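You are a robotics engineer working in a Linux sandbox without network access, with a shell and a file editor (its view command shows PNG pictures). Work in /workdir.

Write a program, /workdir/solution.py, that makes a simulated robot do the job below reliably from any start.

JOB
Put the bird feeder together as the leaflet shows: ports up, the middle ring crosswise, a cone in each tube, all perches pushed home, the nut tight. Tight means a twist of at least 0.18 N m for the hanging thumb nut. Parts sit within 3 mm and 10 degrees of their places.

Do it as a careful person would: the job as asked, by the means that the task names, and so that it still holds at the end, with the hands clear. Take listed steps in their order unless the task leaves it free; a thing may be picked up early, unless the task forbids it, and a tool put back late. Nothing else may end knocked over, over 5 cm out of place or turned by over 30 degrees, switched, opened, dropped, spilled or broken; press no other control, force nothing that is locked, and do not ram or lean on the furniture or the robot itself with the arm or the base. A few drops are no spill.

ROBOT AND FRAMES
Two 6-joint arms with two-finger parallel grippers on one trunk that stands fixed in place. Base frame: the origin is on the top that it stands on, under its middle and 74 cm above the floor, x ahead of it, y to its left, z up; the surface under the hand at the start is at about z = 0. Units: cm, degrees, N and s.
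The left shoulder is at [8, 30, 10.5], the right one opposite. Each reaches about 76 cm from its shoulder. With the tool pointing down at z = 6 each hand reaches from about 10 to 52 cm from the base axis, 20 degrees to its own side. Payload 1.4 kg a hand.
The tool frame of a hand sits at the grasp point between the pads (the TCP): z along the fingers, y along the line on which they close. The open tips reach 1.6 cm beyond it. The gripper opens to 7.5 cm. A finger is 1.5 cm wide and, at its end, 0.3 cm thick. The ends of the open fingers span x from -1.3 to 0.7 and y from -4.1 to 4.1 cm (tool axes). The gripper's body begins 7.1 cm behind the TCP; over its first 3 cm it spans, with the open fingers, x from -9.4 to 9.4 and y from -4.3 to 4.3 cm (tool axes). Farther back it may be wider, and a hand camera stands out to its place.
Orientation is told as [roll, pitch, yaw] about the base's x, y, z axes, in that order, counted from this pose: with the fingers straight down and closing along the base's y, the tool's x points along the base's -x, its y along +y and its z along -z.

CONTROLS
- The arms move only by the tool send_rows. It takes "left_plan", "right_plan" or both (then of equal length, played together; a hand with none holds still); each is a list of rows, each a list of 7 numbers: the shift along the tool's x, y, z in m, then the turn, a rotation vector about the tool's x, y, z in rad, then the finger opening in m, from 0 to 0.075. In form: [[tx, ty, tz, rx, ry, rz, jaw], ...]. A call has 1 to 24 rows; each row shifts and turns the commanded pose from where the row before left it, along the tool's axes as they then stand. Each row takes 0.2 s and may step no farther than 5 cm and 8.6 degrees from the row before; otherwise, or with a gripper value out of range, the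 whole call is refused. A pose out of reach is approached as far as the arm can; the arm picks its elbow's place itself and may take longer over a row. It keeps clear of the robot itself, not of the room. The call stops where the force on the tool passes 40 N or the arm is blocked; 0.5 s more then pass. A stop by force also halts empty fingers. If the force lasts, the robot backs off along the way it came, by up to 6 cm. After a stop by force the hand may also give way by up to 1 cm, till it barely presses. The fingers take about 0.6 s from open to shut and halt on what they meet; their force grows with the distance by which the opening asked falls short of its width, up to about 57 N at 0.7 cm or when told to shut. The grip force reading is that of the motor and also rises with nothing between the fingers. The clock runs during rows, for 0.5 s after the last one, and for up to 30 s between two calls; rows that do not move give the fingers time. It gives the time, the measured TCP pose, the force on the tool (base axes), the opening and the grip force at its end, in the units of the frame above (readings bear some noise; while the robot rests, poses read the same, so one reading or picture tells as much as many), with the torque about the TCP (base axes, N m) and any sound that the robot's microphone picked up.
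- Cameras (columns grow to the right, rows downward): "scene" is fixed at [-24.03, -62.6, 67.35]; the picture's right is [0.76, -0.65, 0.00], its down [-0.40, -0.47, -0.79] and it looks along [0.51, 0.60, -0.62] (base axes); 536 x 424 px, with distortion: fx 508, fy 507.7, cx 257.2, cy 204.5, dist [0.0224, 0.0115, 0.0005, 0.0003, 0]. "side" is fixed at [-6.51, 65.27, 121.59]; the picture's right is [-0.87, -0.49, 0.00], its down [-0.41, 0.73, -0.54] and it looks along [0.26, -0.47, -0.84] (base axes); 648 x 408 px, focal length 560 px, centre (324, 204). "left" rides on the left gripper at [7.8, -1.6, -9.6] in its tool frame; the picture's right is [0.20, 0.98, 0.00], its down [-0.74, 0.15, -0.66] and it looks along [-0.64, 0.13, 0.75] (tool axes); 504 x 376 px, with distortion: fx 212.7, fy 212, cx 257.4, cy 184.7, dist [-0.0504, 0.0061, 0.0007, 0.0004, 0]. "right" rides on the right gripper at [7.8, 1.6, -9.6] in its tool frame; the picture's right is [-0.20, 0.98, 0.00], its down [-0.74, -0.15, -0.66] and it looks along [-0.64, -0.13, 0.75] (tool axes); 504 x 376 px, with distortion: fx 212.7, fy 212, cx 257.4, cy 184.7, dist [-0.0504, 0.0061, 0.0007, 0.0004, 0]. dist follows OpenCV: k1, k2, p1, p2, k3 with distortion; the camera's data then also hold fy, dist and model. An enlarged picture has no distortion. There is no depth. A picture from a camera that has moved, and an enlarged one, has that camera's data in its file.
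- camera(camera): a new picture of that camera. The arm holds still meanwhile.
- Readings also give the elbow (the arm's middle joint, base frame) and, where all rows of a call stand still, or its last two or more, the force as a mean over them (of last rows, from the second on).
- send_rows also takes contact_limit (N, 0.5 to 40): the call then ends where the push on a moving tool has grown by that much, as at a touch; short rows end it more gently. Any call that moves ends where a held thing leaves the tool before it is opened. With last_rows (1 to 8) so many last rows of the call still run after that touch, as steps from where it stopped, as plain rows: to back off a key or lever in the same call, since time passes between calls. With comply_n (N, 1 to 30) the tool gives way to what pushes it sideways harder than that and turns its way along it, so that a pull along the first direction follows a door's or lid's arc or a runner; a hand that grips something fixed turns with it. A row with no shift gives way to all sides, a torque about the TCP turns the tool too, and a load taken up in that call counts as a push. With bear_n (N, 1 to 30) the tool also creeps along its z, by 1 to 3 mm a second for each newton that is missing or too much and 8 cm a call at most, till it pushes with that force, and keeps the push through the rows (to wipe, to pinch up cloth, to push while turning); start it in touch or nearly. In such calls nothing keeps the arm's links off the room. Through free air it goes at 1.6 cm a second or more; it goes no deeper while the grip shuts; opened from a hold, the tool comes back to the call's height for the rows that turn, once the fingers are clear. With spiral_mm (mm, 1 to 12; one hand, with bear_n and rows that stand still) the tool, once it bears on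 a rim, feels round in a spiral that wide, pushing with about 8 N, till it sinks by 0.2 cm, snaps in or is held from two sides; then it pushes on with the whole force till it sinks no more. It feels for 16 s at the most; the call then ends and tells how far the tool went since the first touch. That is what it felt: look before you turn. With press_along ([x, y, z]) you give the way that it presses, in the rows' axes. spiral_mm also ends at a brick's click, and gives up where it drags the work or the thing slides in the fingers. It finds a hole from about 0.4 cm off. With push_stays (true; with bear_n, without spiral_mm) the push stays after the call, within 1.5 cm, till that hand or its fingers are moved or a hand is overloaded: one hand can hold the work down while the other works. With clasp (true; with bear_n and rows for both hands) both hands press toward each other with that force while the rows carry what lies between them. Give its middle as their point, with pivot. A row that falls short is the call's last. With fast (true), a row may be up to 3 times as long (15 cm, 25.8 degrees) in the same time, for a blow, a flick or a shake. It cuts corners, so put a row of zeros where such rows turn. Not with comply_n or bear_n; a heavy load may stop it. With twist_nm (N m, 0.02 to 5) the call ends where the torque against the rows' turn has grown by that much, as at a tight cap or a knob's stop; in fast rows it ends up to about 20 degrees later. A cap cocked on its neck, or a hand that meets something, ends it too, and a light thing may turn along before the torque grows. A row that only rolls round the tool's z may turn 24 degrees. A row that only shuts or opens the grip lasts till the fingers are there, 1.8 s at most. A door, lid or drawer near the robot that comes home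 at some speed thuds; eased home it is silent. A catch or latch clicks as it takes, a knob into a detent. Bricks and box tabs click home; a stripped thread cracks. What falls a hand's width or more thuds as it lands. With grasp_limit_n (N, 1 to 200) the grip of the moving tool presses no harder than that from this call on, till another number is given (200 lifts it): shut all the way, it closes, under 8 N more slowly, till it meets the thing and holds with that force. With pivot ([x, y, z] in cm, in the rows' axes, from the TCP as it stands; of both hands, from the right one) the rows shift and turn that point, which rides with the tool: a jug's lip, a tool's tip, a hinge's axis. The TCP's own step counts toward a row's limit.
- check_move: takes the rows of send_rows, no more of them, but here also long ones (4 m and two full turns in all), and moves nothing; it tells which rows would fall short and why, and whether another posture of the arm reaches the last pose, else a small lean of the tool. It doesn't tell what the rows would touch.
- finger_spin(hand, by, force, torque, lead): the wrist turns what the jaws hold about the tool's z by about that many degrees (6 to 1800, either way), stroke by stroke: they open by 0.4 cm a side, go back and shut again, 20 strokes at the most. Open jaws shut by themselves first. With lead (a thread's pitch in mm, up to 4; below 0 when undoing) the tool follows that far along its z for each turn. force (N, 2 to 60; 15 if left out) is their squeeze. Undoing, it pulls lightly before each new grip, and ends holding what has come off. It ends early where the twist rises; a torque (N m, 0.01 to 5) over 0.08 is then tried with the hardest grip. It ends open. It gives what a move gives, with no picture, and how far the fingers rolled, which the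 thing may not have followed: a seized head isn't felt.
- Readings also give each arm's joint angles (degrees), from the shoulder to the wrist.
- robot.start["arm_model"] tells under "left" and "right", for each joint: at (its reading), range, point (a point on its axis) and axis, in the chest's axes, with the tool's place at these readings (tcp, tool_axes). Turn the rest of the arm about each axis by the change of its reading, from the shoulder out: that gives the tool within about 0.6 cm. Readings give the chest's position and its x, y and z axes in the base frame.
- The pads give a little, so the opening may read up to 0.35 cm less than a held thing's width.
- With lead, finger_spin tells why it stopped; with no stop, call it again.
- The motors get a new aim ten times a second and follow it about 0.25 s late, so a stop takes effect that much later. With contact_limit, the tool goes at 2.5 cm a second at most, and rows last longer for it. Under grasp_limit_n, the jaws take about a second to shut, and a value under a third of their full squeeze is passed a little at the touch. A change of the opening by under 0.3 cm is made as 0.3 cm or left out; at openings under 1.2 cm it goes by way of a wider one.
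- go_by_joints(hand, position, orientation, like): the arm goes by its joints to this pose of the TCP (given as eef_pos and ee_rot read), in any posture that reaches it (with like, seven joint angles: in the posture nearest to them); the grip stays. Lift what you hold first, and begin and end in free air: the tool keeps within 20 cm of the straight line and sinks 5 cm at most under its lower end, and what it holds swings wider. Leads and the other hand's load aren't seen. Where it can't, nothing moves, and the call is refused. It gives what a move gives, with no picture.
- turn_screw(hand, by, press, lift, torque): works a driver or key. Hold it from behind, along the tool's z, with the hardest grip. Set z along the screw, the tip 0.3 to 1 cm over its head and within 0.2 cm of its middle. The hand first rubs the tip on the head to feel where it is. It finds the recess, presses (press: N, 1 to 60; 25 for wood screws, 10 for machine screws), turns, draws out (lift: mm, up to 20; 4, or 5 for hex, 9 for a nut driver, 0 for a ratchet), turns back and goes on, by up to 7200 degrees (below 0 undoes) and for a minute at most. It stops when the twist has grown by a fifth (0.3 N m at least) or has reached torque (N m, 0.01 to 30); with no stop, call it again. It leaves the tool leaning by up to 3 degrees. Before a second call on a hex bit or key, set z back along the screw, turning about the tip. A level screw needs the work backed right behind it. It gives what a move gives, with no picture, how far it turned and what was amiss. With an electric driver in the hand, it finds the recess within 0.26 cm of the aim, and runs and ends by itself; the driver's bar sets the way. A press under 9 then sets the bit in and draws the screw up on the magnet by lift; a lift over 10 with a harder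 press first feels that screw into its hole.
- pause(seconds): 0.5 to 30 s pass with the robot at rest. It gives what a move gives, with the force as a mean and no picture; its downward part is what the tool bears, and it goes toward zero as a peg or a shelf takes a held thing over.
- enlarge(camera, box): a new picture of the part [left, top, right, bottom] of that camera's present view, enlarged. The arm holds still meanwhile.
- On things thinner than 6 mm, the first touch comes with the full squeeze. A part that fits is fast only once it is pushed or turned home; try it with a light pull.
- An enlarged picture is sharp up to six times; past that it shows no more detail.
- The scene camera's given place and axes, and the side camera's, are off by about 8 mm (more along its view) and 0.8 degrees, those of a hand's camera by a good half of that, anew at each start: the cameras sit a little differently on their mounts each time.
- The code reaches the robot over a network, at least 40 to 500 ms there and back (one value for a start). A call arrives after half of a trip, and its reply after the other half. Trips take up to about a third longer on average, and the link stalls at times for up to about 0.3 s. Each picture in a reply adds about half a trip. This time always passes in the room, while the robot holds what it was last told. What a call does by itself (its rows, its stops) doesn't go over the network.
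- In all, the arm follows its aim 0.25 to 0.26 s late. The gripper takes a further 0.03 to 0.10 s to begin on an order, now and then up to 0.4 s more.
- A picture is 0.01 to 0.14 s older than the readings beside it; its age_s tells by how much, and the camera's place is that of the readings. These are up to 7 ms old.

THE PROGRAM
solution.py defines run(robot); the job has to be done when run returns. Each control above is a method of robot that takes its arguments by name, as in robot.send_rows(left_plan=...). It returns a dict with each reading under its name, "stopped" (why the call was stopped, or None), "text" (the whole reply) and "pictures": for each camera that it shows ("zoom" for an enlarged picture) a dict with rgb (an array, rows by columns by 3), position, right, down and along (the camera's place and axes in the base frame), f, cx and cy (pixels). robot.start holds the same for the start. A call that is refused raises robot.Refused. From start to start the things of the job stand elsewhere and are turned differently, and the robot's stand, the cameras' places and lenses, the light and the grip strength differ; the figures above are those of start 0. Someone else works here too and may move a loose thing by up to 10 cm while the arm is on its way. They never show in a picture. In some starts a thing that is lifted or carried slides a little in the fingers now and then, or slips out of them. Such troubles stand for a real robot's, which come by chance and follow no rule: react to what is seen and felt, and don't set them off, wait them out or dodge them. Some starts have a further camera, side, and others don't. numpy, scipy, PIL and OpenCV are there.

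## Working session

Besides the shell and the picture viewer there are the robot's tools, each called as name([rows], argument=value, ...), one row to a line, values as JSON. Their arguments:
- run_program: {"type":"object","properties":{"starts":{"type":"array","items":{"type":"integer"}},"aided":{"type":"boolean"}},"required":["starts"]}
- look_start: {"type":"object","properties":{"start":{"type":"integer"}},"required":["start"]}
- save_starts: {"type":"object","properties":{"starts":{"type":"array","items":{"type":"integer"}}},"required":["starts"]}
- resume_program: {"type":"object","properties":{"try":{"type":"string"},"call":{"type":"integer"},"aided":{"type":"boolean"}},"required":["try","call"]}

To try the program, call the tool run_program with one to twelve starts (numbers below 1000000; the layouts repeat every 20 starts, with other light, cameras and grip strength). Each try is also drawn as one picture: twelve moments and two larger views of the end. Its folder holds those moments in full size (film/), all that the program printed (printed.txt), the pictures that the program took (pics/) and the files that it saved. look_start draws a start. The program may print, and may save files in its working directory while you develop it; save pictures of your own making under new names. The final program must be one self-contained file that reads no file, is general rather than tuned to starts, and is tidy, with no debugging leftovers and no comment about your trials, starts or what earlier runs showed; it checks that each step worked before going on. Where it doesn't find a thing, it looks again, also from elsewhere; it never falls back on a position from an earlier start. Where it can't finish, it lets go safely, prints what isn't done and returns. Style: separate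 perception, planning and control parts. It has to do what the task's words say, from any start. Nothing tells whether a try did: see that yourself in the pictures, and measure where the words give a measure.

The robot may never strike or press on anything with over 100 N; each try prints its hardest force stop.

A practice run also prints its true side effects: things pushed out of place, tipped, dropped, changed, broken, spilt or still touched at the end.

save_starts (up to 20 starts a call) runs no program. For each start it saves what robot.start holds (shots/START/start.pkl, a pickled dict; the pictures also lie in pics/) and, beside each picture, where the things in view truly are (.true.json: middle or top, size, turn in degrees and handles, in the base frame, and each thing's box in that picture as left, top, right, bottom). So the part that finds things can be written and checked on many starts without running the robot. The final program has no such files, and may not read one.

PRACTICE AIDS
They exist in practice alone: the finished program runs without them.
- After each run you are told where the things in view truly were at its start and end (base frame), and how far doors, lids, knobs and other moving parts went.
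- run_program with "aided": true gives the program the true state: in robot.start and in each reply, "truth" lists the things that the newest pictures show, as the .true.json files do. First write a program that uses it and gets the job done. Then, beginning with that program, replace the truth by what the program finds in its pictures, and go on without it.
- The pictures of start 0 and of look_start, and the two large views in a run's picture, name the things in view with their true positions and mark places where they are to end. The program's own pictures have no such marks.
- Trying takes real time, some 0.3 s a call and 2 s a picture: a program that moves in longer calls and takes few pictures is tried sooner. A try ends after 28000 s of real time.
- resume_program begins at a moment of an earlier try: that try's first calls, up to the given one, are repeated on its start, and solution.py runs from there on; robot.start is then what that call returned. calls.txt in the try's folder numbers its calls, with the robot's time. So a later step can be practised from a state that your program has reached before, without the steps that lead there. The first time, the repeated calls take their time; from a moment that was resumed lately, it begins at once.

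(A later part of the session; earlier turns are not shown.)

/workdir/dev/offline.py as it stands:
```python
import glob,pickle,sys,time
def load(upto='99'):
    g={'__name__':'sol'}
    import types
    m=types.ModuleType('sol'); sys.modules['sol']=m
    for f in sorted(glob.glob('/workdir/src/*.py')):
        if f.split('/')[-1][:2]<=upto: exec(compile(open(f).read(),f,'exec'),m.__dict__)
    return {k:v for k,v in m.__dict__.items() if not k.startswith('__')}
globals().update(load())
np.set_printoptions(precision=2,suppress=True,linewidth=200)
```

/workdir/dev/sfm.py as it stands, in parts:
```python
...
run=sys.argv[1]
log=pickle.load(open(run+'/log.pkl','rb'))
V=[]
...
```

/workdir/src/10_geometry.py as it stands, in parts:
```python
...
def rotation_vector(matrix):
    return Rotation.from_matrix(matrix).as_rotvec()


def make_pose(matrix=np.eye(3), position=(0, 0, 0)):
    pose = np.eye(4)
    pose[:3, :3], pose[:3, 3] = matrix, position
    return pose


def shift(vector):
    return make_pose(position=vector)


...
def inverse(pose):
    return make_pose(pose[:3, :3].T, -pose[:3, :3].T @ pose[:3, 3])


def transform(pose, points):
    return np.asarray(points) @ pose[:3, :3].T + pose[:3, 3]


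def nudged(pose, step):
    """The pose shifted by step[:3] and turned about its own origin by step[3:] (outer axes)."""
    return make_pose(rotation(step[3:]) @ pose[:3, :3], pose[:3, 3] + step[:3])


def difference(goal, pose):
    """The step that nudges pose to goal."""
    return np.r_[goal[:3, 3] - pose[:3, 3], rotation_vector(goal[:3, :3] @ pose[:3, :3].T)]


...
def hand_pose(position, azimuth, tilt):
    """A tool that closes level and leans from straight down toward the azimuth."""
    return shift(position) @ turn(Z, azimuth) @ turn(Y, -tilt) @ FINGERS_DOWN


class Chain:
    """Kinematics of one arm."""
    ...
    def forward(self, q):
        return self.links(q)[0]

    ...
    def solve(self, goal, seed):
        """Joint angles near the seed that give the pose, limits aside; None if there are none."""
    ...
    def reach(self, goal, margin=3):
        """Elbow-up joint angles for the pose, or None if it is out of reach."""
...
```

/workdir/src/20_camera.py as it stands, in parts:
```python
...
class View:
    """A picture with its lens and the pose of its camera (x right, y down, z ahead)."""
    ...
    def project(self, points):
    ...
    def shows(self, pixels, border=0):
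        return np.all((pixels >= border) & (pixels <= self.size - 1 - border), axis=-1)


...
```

View /workdir/dev/m.png

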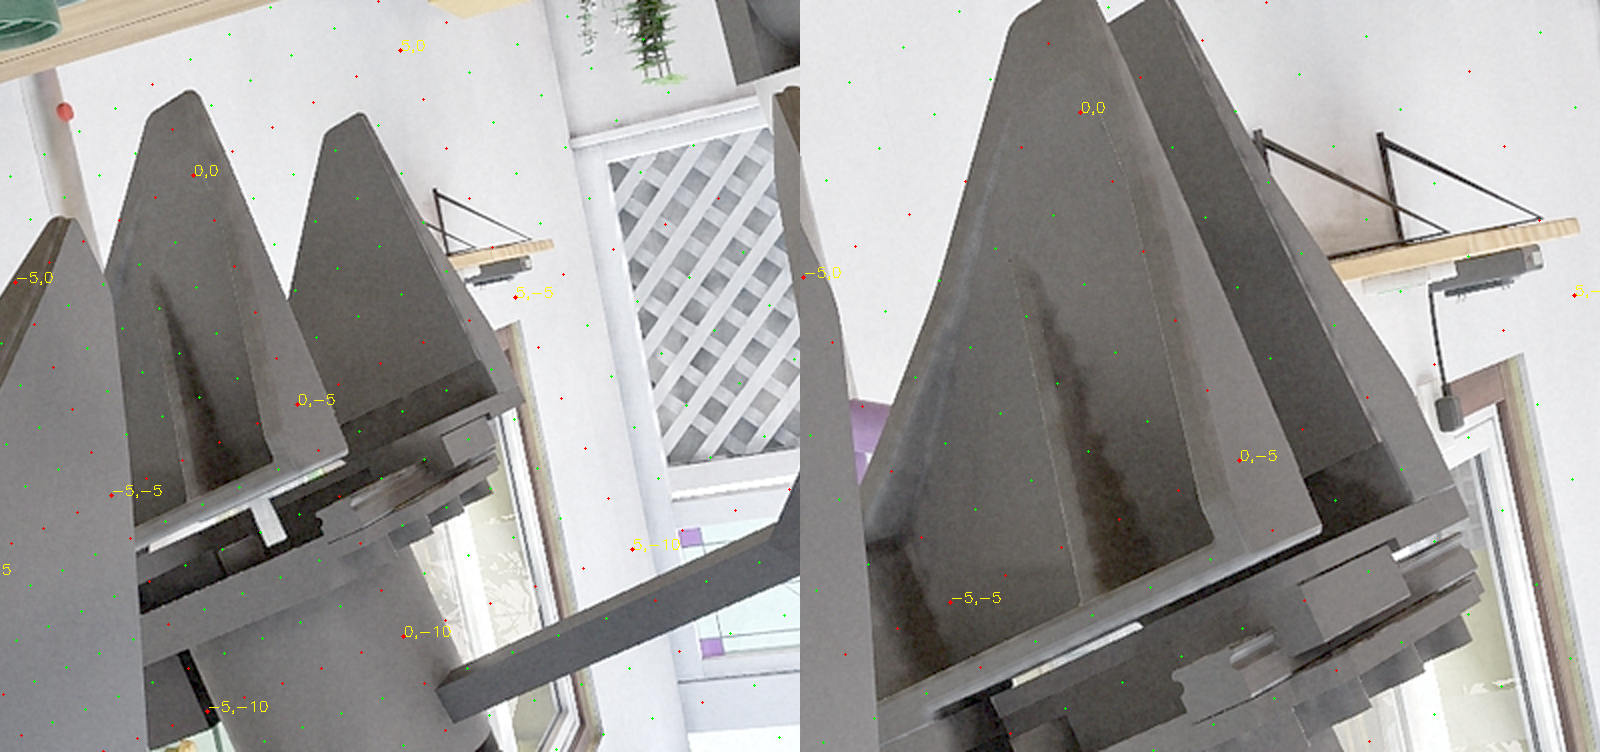

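```bash
cd /workdir; cat > src/60_arm.py <<'E'

# ======================================================================================
# Control: one arm
# ======================================================================================

OPEN = 7.5
MAX_ROWS = 24


def eased(count):
    """Fractions of a move that start and end gently."""
    t = np.arange(1, count + 1) / count
    return t if count < 4 else 0.5 * t + 0.25 * (1 - np.cos(np.pi * t))


class Arm:
    """Moves one arm in true poses, by way of what its motors have to read for them."""

    def __init__(self, robot, name):
        start = robot.start
        self.robot, self.name = robot, name
        self.motors = Chain(start["arm_model"][name], start["chest position"])
        self.chain = Chain(start["arm_model"][name], start["chest position"])
        self.offsets = np.zeros(6)
        self.partner = None
        self.read(start)
        self.aim = self.told            # the commanded pose, as the motors tell poses
        self.jaw = OPEN
        self.load = None
        self.mount = inverse(self.told) @ View(start["pictures"][name]).pose
        self.camera = self.mount

    def read(self, reply):
        angles = Rotation.from_euler("xyz", reply[self.name + "_ee_rot"], degrees=True)
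        self.told = make_pose(angles.as_matrix(), reply[self.name + "_eef_pos"]) @ FINGERS_DOWN
        self.q_told = np.radians(reply[self.name + "_joint angles"])[JOINTS]
        self.q_told = self.joints_for(self.told)
        self.width = reply[self.name + "_gripper_width"]
        self.force = np.array(reply.get(self.name + "_mean force", reply[self.name + "_force"]))
        self.torque = np.array(reply[self.name + "_wrist_torque"])

    def joints_for(self, told):
        q = self.motors.solve(told, self.q_told)
        return self.q_told if q is None else q

    def true_joints(self, q_told):
        return q_told + self.offsets + self.motors.sag(q_told)

    def told_for(self, q):
        return self.motors.forward(q - self.offsets - self.motors.sag(q - self.offsets))

    @property
    def q(self):
        return self.true_joints(self.q_told)

    @property
    def q_aim(self):
        return self.true_joints(self.joints_for(self.aim))

    @property
    def pose(self):
        return self.chain.forward(self.q)

    def adopt(self, offsets, camera, foot):
        self.offsets, self.camera = offsets, camera
        self.chain.low, self.chain.high = self.motors.low + offsets, self.motors.high + offsets
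        self.chain.points, self.chain.tool = self.motors.points, self.motors.tool
        self.shift_foot(foot)

    def shift_foot(self, vector):
        self.chain.points = self.chain.points + vector
        self.chain.tool = shift(vector) @ self.chain.tool

    def look(self, point=None, zoom=1):
        """A picture of the hand's camera, enlarged round a point if one is given."""
        if point is None:
            reply = self.robot.camera(camera=self.name)
            view = View(reply["pictures"][self.name])
        else:
            whole = View(self.robot.start["pictures"][self.name])
            whole.pose = self.pose @ self.camera
            half = whole.size / zoom / 2
            middle = np.clip(whole.project(point), half, whole.size - half)
            box = [int(round(edge)) for edge in (*(middle - half), *(middle + half))]
            reply = self.robot.enlarge(camera=self.name, box=box)
            view = View(reply["pictures"]["zoom"])
        view.q = self.joints_for(view.pose @ inverse(self.mount))
        view.width = self.width
        self.locate(view)
        DEV.view(self, view, reply)  # DEV
        return view

    def locate(self, view):
        view.tool = self.chain.forward(self.true_joints(view.q))
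        view.pose = view.tool @ self.camera

    def row_to(self, told):
        """The row that takes the commanded pose there."""
        step = inverse(self.aim) @ told
        self.aim = told
        return [*map(float, step[:3, 3] / 100), *map(float, rotation_vector(step[:3, :3])),
                float(self.jaw) / 100]

    def send(self, rows, **options):
        """Plays the rows; returns why they were stopped, or None."""
        for first in range(0, len(rows), MAX_ROWS):
            plan = {self.name + "_plan": rows[first:first + MAX_ROWS]}
            reply = self.robot.send_rows(**plan, **options)
            self.read(reply)
            self.partner.read(reply)
            DEV.move(self, plan, options, reply)  # DEV
            if reply["stopped"]:
                self.aim = self.told
                return reply["stopped"]
        return None

    def follow(self, path, rest=0, **options):
        """Passes through true joint angles, one to a row, and rests for some rows."""
        rows = []
        for q in path:
            start = self.aim
            step = difference(self.told_for(q), start)
            pieces = int(max(norm(step[:3]) / 4.8, norm(step[3:]) / np.radians(8.3))) + 1
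            rows += [self.row_to(nudged(start, step * (k + 1) / pieces)) for k in range(pieces)]
        return self.send(rows + self.still(rest), **options)

    def still(self, rows):
        return [[0.0] * 6 + [float(self.jaw) / 100]] * rows

    def sweep(self, waypoints, speed=18, rest=0):
        """Goes by the joints through the waypoints, at about that many cm a second."""
        path, q = [], self.q_aim
        for goal in waypoints:
            way = np.abs((goal - q) * [40, 40, 35, 30, 25, 25]).max()
            path += [q + (goal - q) * t for t in eased(int(way / (0.2 * speed)) + 1)]
            q = goal
        return self.follow(path, rest)

    def line_path(self, goal, speed):
        q = self.q_aim
        start = self.chain.forward(q)
        step, path = difference(goal, start), []
        for t in eased(int(max(norm(step[:3]), 20 * norm(step[3:])) / (0.2 * speed)) + 1):
            solved = self.chain.solve(nudged(start, step * t), q)
            q = q if solved is None else solved
            path.append(q)
        return path

    def line(self, goal, speed=8, rest=0, **options):
        """Goes straight to a pose, at about that many cm a second."""
        return self.follow(self.line_path(goal, speed), rest, **options)

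    def set_jaw(self, opening, rest=1, **options):
        self.jaw = min(OPEN, opening)
        return self.send(self.still(rest), **options)

E
cat > dev/devlog.py <<'E'

import pickle as _pk, time as _time
class _Dev:
    def __init__(s): s.views=[]; s.moves=[]; s.tag=''; s.truth=None; s.calls=0; s.t0=_time.time(); s.reply=None; s.fits=[]; s.notes=[]
    def view(s,arm,view,reply):
        s.calls+=1; view.h=arm.name; view.tag=s.tag; view.call=s.calls; view.truth=reply.get('truth'); view.other=(arm.partner.pose,arm.partner.width); view.q_other=arm.partner.q_told
        view.index=len(s.views); s.views.append(view)
    def move(s,arm,plan,options,reply):
        s.calls+=1; s.truth=reply.get('truth'); s.reply=reply
        s.moves.append(dict(call=s.calls,h=arm.name,tag=s.tag,opt=options,aim=arm.aim,told=arm.told,q=arm.q,q_aim=arm.q_aim,pose=arm.pose,d={k:v for k,v in reply.items() if k!='pictures'}))
        extra=[l for l in reply['text'].split('\n') if not l.startswith(('left_','right_','chest','time_s','left joints allow','right joints allow','stops so far'))]
        if extra: print('   [%d]'%s.calls,arm.name,' | '.join(extra)[:200])
    def save(s,job=None):
        V=[{k:v for k,v in w.__dict__.items() if k not in('blinds','lab') and not k.startswith('_')} for w in s.views]
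        arms=[dict(name=a.name,offsets=a.offsets,camera=a.camera,mount=a.mount,chain=a.chain.__dict__,motors=a.motors.__dict__) for a in getattr(s,'arms',[])]
        _pk.dump(dict(views=V,moves=s.moves,arms=arms,fits=s.fits,notes=s.notes),open('log.pkl','wb')); print('real',round(_time.time()-s.t0),'cpu',round(_time.process_time()),'calls',s.calls,'pics',len(V))
DEV=_Dev()
np.set_printoptions(precision=2,suppress=True,linewidth=200)
E
cat > dev/build.sh <<'E'
#!/bin/bash
# build.sh [experiment.py]: development build with logging
cd /workdir; cat src/*.py dev/devlog.py $@ > solution.py; python3 -m py_compile solution.py; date
E
chmod +x dev/build.sh
python3 - <<'E'
import pickle
c=pickle.load(open('runs/004_start0/cal.pkl','rb'))
open('dev/cal0.py','w').write('CAL0=[[np.array(x) for x in a] for a in '+repr([[x.round(5).tolist() for x in a] for a in c])+']\n')
E
cat > dev/e6.py <<'E'
def run(robot):
    L,R=Arm(robot,'left'),Arm(robot,'right'); L.partner,R.partner=R,L; DEV.arms=[L,R]
    L.adopt(*CAL0[0]); R.adopt(*CAL0[1])
    def go(A,p,az,tilt):
        q=A.chain.reach(hand_pose(p,az,tilt))
        if q is None: print('unreachable',A.name,p,az,tilt); return False
        A.sweep([q],rest=2); return True
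    def shot(A,tag,P,size):
        DEV.tag=tag; P=np.array(P,float); loc=transform(inverse(A.pose@A.camera),P)
        A.look(P,np.clip(376/(212*size*norm(loc)/loc[2]**2),1.3,6))
    left={'ring':([44,35.5,1.5],10),'ring2':([34,36,1.5],10),'tube':([43.6,25.5,1.9],8),'cone':([43.3,18.3,1.3],5.5)}
    for p,az,tilt in (([43,34,9],0,0),([43,22,9],0,10),([40,31,10],70,20),([41,28,10],-60,25),([40,22,9],-15,35),([38,26,11],50,40)):
        if go(L,p,az,tilt):
            DEV.tag='wide'; w=L.look()
            for t,(P,s) in left.items():
                if w.shows(w.project(np.array(P)),40): shot(L,t,P,s)
    B=np.array([29.7,-1.5,-.4])
    go(L,[30,20,16],-20,20)
    for p,az,tilt in (([27,8,10],-60,10),([22,8,20],-40,30),([27,9,30],-70,45)):
        if go(L,p,az,tilt):
            DEV.tag='wide'; w=L.look(); shot(L,'dish',B+[0,0,1.5],16)
            if p[2]>25: shot(L,'tip',B+[0,0,23],6)
    go(L,[18,12,8],-60,0)
    for w in (7.5,5,2.5,0.8):
        L.set_jaw(w,3); shot(L,'finger',transform(L.pose,[0,0,-1]),9)
    L.set_jaw(5)
    right={'roof':([39,-25,1.5],13),'nut':([39,-37.5,1.5],6),'washer':([19.5,-43,.6],5),'perch':([28.4,-25.8,1.6],8)}
    for p,az,tilt in (([41,-34,10],0,5),([38,-35,10],-60,20),([36,-32,10],50,30),([34,-34,9],-10,38),([25,-42,9],-50,0),([21,-41,9],-90,25)):
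        if go(R,p,az,tilt):
            DEV.tag='wide'; w=R.look()
            for t,(P,s) in right.items():
                if w.shows(w.project(np.array(P)),40): shot(R,t,P,s)
    go(R,[28,-25,16],10,20)
    for p,az,tilt in (([26,-11,10],60,10),([22,-10,20],40,30),([26,-10,30],60,45)):
        if go(R,p,az,tilt):
            DEV.tag='wide'; w=R.look(); shot(R,'dish',B+[0,0,1.5],16)
            if p[2]>25: shot(R,'tip',B+[0,0,23],6)
    go(R,[18,-12,8],60,0)
    for w in (0.8,2.5,5,7.5):
        R.set_jaw(w,3); shot(R,'finger',transform(R.pose,[0,0,-1]),9)
    go(R,[16,-10,20],75,35)
    for az,tilt in ((-15,0),(-15,40),(-105,0),(-15,20)):
        if go(L,[22,12,7],az,tilt): shot(R,'hand',transform(L.pose,[-3,0,-6]),24)
    DEV.save()
E
dev/build.sh dev/cal0.py dev/e6.py
```

```text
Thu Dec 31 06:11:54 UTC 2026
```

run_program(starts=[0], aided=true)

```text
start 0: the program ran to its end; ended at 106 s after 101 calls; force stops 0; side effects: none; picture: runs/008_start0/film.png
truly, at the start (base frame, cm): bird feeder base middle [31.0, -3.0, 12.4], turned -90.0 degrees; port ring middle [44.1, 35.0, 1.9], turned -90.0 degrees; yellow seed cone middle [44.1, 17.4, 1.7], turned -90.0 degrees; clear seed tube middle [44.1, 24.8, 2.3], turned -90.0 degrees; wooden perch middle [30.4, -27.3, 2.0], turned -90.0 degrees; wooden perch middle [30.4, -39.7, 2.0], turned -90.0 degrees; port ring middle [34.1, 35.0, 1.9], turned -90.0 degrees; yellow seed cone middle [34.1, 17.4, 1.7], turned -90.0 degrees; clear seed tube middle [34.1, 24.8, 2.3], turned -90.0 degrees; wooden perch middle [25.4, -27.3, 2.0], turned -90.0 degrees; wooden perch middle [25.4, -39.7, 2.0], turned -90.0 degrees; port ring middle [24.1, 35.0, 1.9], turned -90.0 degrees; yellow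 seed cone middle [24.1, 17.4, 1.7], turned -90.0 degrees; clear seed tube middle [24.1, 24.8, 2.3], turned -90.0 degrees; wooden perch middle [20.4, -27.3, 2.0], turned -90.0 degrees; wooden perch middle [20.4, -39.7, 2.0], turned -90.0 degrees
truly, at the end (base frame, cm): bird feeder base middle [31.0, -3.0, 12.4], turned -90.0 degrees; port ring middle [44.1, 35.0, 1.9], turned -90.0 degrees; yellow seed cone middle [44.1, 17.4, 1.7], turned -90.0 degrees; clear seed tube middle [44.1, 24.8, 2.3], turned -90.0 degrees; wooden perch middle [30.4, -27.3, 2.0], turned -90.0 degrees; wooden perch middle [30.4, -39.7, 2.0], turned -90.0 degrees; port ring middle [34.1, 35.0, 1.9], turned -90.0 degrees; yellow seed cone middle [34.1, 17.4, 1.7], turned -90.0 degrees; clear seed tube middle [34.1, 24.8, 2.3], turned -90.0 degrees; wooden perch middle [25.4, -27.3, 2.0], turned -90.0 degrees; wooden perch middle [25.4, -39.7, 2.0], turned -90.0 degrees; port ring middle [24.1, 35.0, 1.9], turned -90.0 degrees; yellow seed cone middle [24.1, 17.4, 1.7], turned -90.0 degrees; clear seed tube middle [24.1, 24.8, 2.3], turned -90.0 degrees; wooden perch middle [20.4, -27.3, 2.0], turned -90.0 degrees; wooden perch middle [20.4, -39.7, 2.0], turned -90.0 degrees
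   [84] right right hand out of reach, approached as far as the arm can: row 3 (row 3: the arm would meet the other arm; short by 0.3 cm and 1.0 degrees)
real 92 cpu 1 calls 101 pics 64
```

```bash
cd /workdir; cat >> dev/offline.py <<'E'
class Obj: pass
def load_run(run):
    L=pickle.load(open(run+'/log.pkl','rb')); V=[]
    for d in L['views']:
        v=View.__new__(View); v.__dict__.update(d); v.blinds=[]; V.append(v)
    L['views']=V; A={}
    for d in L['arms']:
        a=Obj(); a.__dict__.update(d)
        for k in('chain','motors'): c=Chain.__new__(Chain); c.__dict__.update(d[k]); setattr(a,k,c)
        A[a.name]=a
    L['arms']=A
    return L
def sheet(ims,cols,out='/workdir/dev/m.png',labels=None,flip=True):
    h=max(i.shape[0] for i in ims); w=max(i.shape[1] for i in ims); W=np.zeros((h*((len(ims)+cols-1)//cols),w*cols,3),np.uint8)
    for k,i in enumerate(ims):
        W[h*(k//cols):h*(k//cols)+i.shape[0],w*(k%cols):w*(k%cols)+i.shape[1]]=i[::-1,::-1] if flip else i
        if labels: cv2.putText(W,str(labels[k]),(w*(k%cols)+3,h*(k//cols)+13),0,.45,(255,0,0),1,cv2.LINE_AA)
    cv2.imwrite(out,W[...,::-1])
E
cat > dev/pics.py <<'E'
"pics.py run tag[,tag]|i,j,k|a-b [cols] [scale]: contact sheet (upright)"
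from offline import *
V=load_run(glob.glob(f'/workdir/runs/{sys.argv[1]}*')[0])['views']; sel=sys.argv[2].split(','); sc=float(sys.argv[4]) if len(sys.argv)>4 else 1
def want(v):
    for s in sel:
        if s==v.tag or s==str(v.index): return True
        if '-' in s and s[0].isdigit() and int(s.split('-')[0])<=v.index<=int(s.split('-')[1]): return True
W=[v for v in V if want(v)]
sheet([cv2.resize(v.rgb,None,fx=sc,fy=sc,interpolation=cv2.INTER_AREA) for v in W],int(sys.argv[3]) if len(sys.argv)>3 else 3,labels=[f'{v.index} {v.h[0]} {v.tag} c{v.call}' for v in W])
E
python3 dev/pics.py 008 hand,nut,washer,tip 4 0.8
```

```text
(no output)
```

View /workdir/dev/m.png

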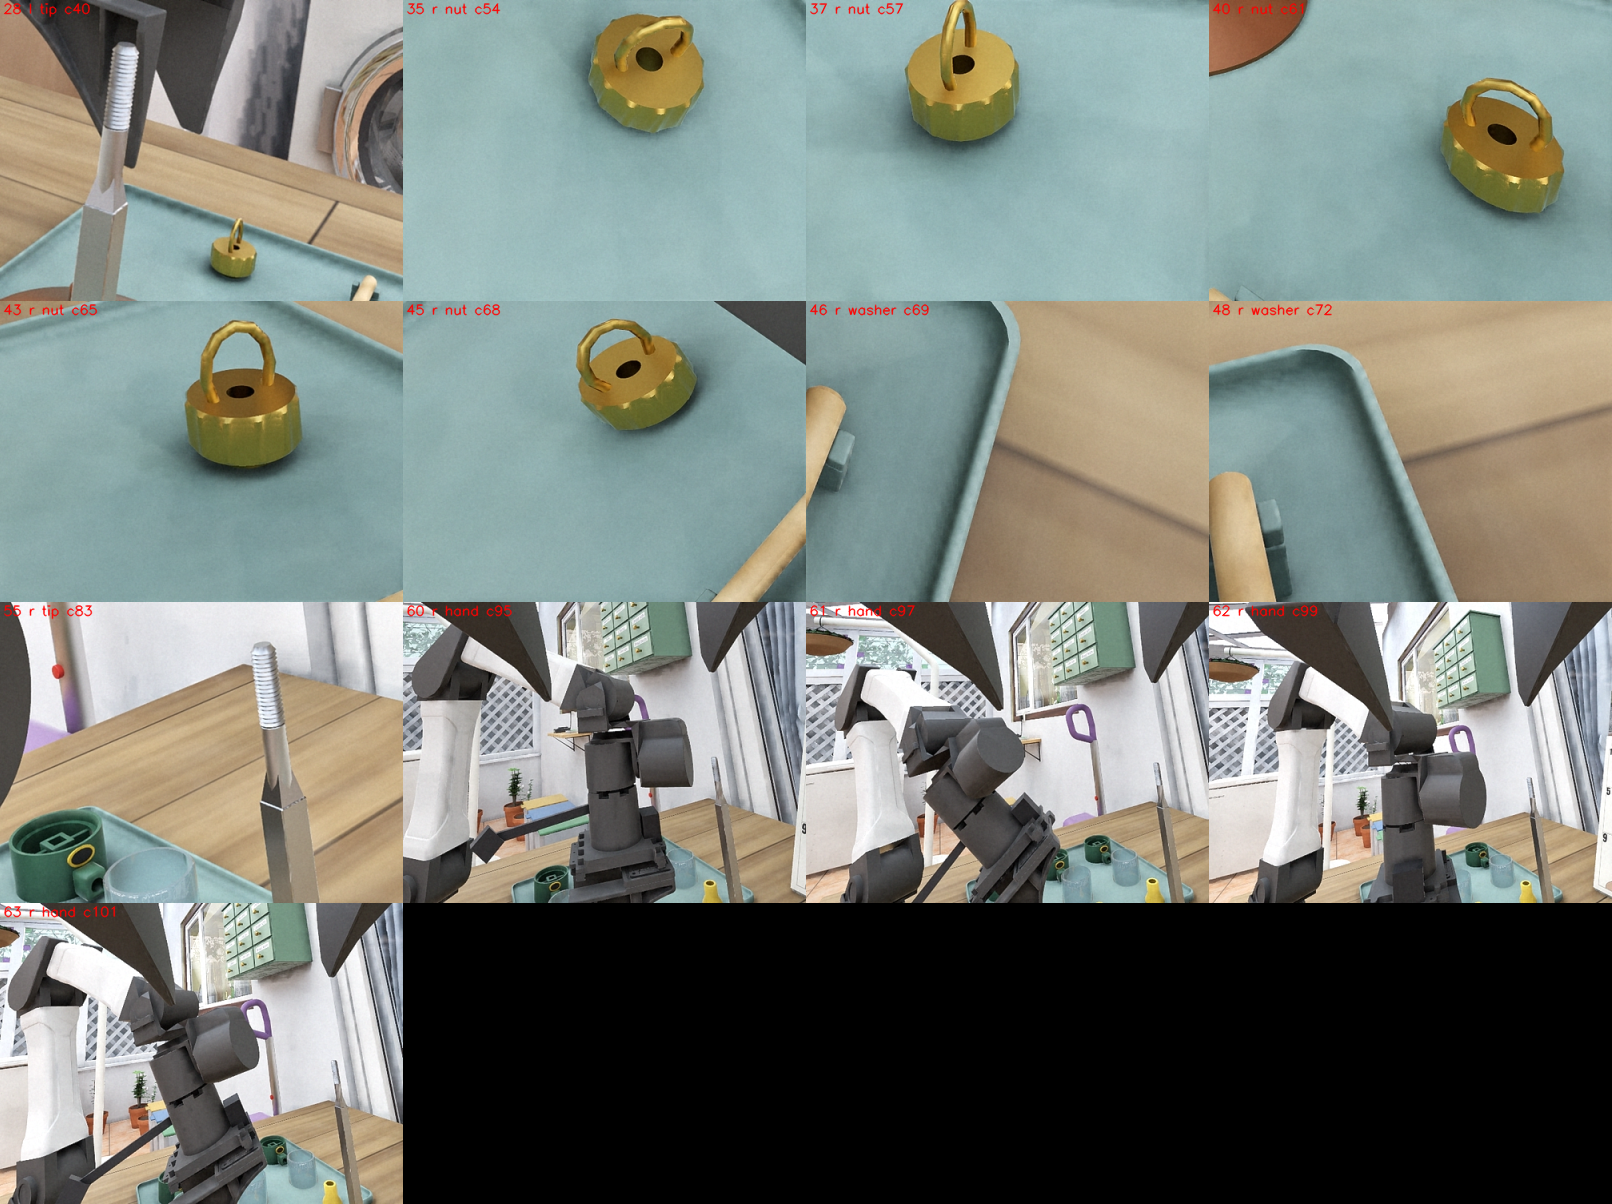

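```bash
cd /workdir; ls -la . src dev runs
```

```text
.:
total 64
drwxr-xr-x  9 agent agent  4096 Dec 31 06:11 .
drwxr-xr-x 22 root  root   4096 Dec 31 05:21 ..
drwxr-xr-x  2 agent agent  4096 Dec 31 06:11 __pycache__
drwxr-xr-x  2 agent agent  4096 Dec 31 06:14 dev
drwxr-xr-x  2 agent agent  4096 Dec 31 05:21 pics
drwxr-xr-x 10 agent agent  4096 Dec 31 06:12 runs
drwxr-xr-x 22 agent agent  4096 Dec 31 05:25 shots
-rw-r--r--  1 agent agent 23323 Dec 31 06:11 solution.py
drwxr-xr-x  2 agent agent  4096 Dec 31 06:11 src
drwxr-xr-x  3 agent agent  4096 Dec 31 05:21 start0

dev:
total 11244
drwxr-xr-x 2 agent agent    4096 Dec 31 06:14 .
drwxr-xr-x 9 agent agent    4096 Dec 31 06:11 ..
-rwxr-xr-x 1 agent agent     169 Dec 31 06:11 build.sh
-rw-r--r-- 1 agent agent     503 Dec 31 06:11 cal0.py
-rw-r--r-- 1 agent agent    1571 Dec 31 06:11 devlog.py
-rw-r--r-- 1 agent agent    1278 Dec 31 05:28 e1.py
-rw-r--r-- 1 agent agent     763 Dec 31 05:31 e2.py
-rw-r--r-- 1 agent agent    1595 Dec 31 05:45 e3.py
-rw-r--r-- 1 agent agent     727 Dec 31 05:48 e4.py
-rw-r--r-- 1 agent agent    1338 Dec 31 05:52 e5.py
-rw-r--r-- 1 agent agent    2378 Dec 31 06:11 e6.py
-rw-r--r-- 1 agent agent    3093 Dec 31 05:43 fitk.py
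-rw-r--r-- 1 agent agent    1953 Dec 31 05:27 kin.py
-rw-r--r-- 1 agent agent    2060 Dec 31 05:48 lib0.py
-rw-r--r-- 1 agent agent 2461187 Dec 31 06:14 m.png
-rw-r--r-- 1 agent agent 2173421 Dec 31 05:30 m2.png
-rw-r--r-- 1 agent agent     435 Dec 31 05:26 montage.py
-rw-r--r-- 1 agent agent    1261 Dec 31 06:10 o1.txt
-rw-r--r-- 1 agent agent    1262 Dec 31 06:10 o2.txt
-rw-r--r-- 1 agent agent    1342 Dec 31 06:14 offline.py
-rw-r--r-- 1 agent agent    1458 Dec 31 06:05 old.py
-rw-r--r-- 1 agent agent     646 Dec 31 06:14 pics.py
-rw-r--r-- 1 agent agent     947 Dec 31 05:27 reach.py
-rw-r--r-- 1 agent agent 3331457 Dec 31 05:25 scene_a.png
-rw-r--r-- 1 agent agent 3426184 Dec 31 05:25 scene_b.png
-rw-r--r-- 1 agent agent    4155 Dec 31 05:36 sfm.py
-rw-r--r-- 1 agent agent     608 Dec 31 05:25 show_truth.py
-rw-r--r-- 1 agent agent     318 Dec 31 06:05 t1.py
-rw-r--r-- 1 agent agent    1181 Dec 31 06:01 t2.py
-rw-r--r-- 1 agent agent    3313 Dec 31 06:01 t3.py
-rw-r--r-- 1 agent agent    1013 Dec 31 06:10 t4.py

runs:
total 40
drwxr-xr-x 10 agent agent 4096 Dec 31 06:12 .
drwxr-xr-x  9 agent agent 4096 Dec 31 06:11 ..
drwxr-xr-x  4 agent agent 4096 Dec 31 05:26 002_start9
drwxr-xr-x  4 agent agent 4096 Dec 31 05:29 003_start0
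drwxr-xr-x  4 agent agent 4096 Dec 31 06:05 004_start0
drwxr-xr-x  4 agent agent 4096 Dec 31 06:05 004_start7
drwxr-xr-x  4 agent agent 4096 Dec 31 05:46 005_start0
drwxr-xr-x  4 agent agent 4096 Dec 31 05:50 006_start0
drwxr-xr-x  4 agent agent 4096 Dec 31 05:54 007_start0
drwxr-xr-x  4 agent agent 4096 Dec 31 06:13 008_start0

src:
total 36
drwxr-xr-x 2 agent agent 4096 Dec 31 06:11 .
drwxr-xr-x 9 agent agent 4096 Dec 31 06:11 ..
-rw-r--r-- 1 agent agent  309 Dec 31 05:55 00_head.py
-rw-r--r-- 1 agent agent 4974 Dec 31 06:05 10_geometry.py
-rw-r--r-- 1 agent agent 7244 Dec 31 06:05 20_camera.py
-rw-r--r-- 1 agent agent 6344 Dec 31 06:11 60_arm.py
```

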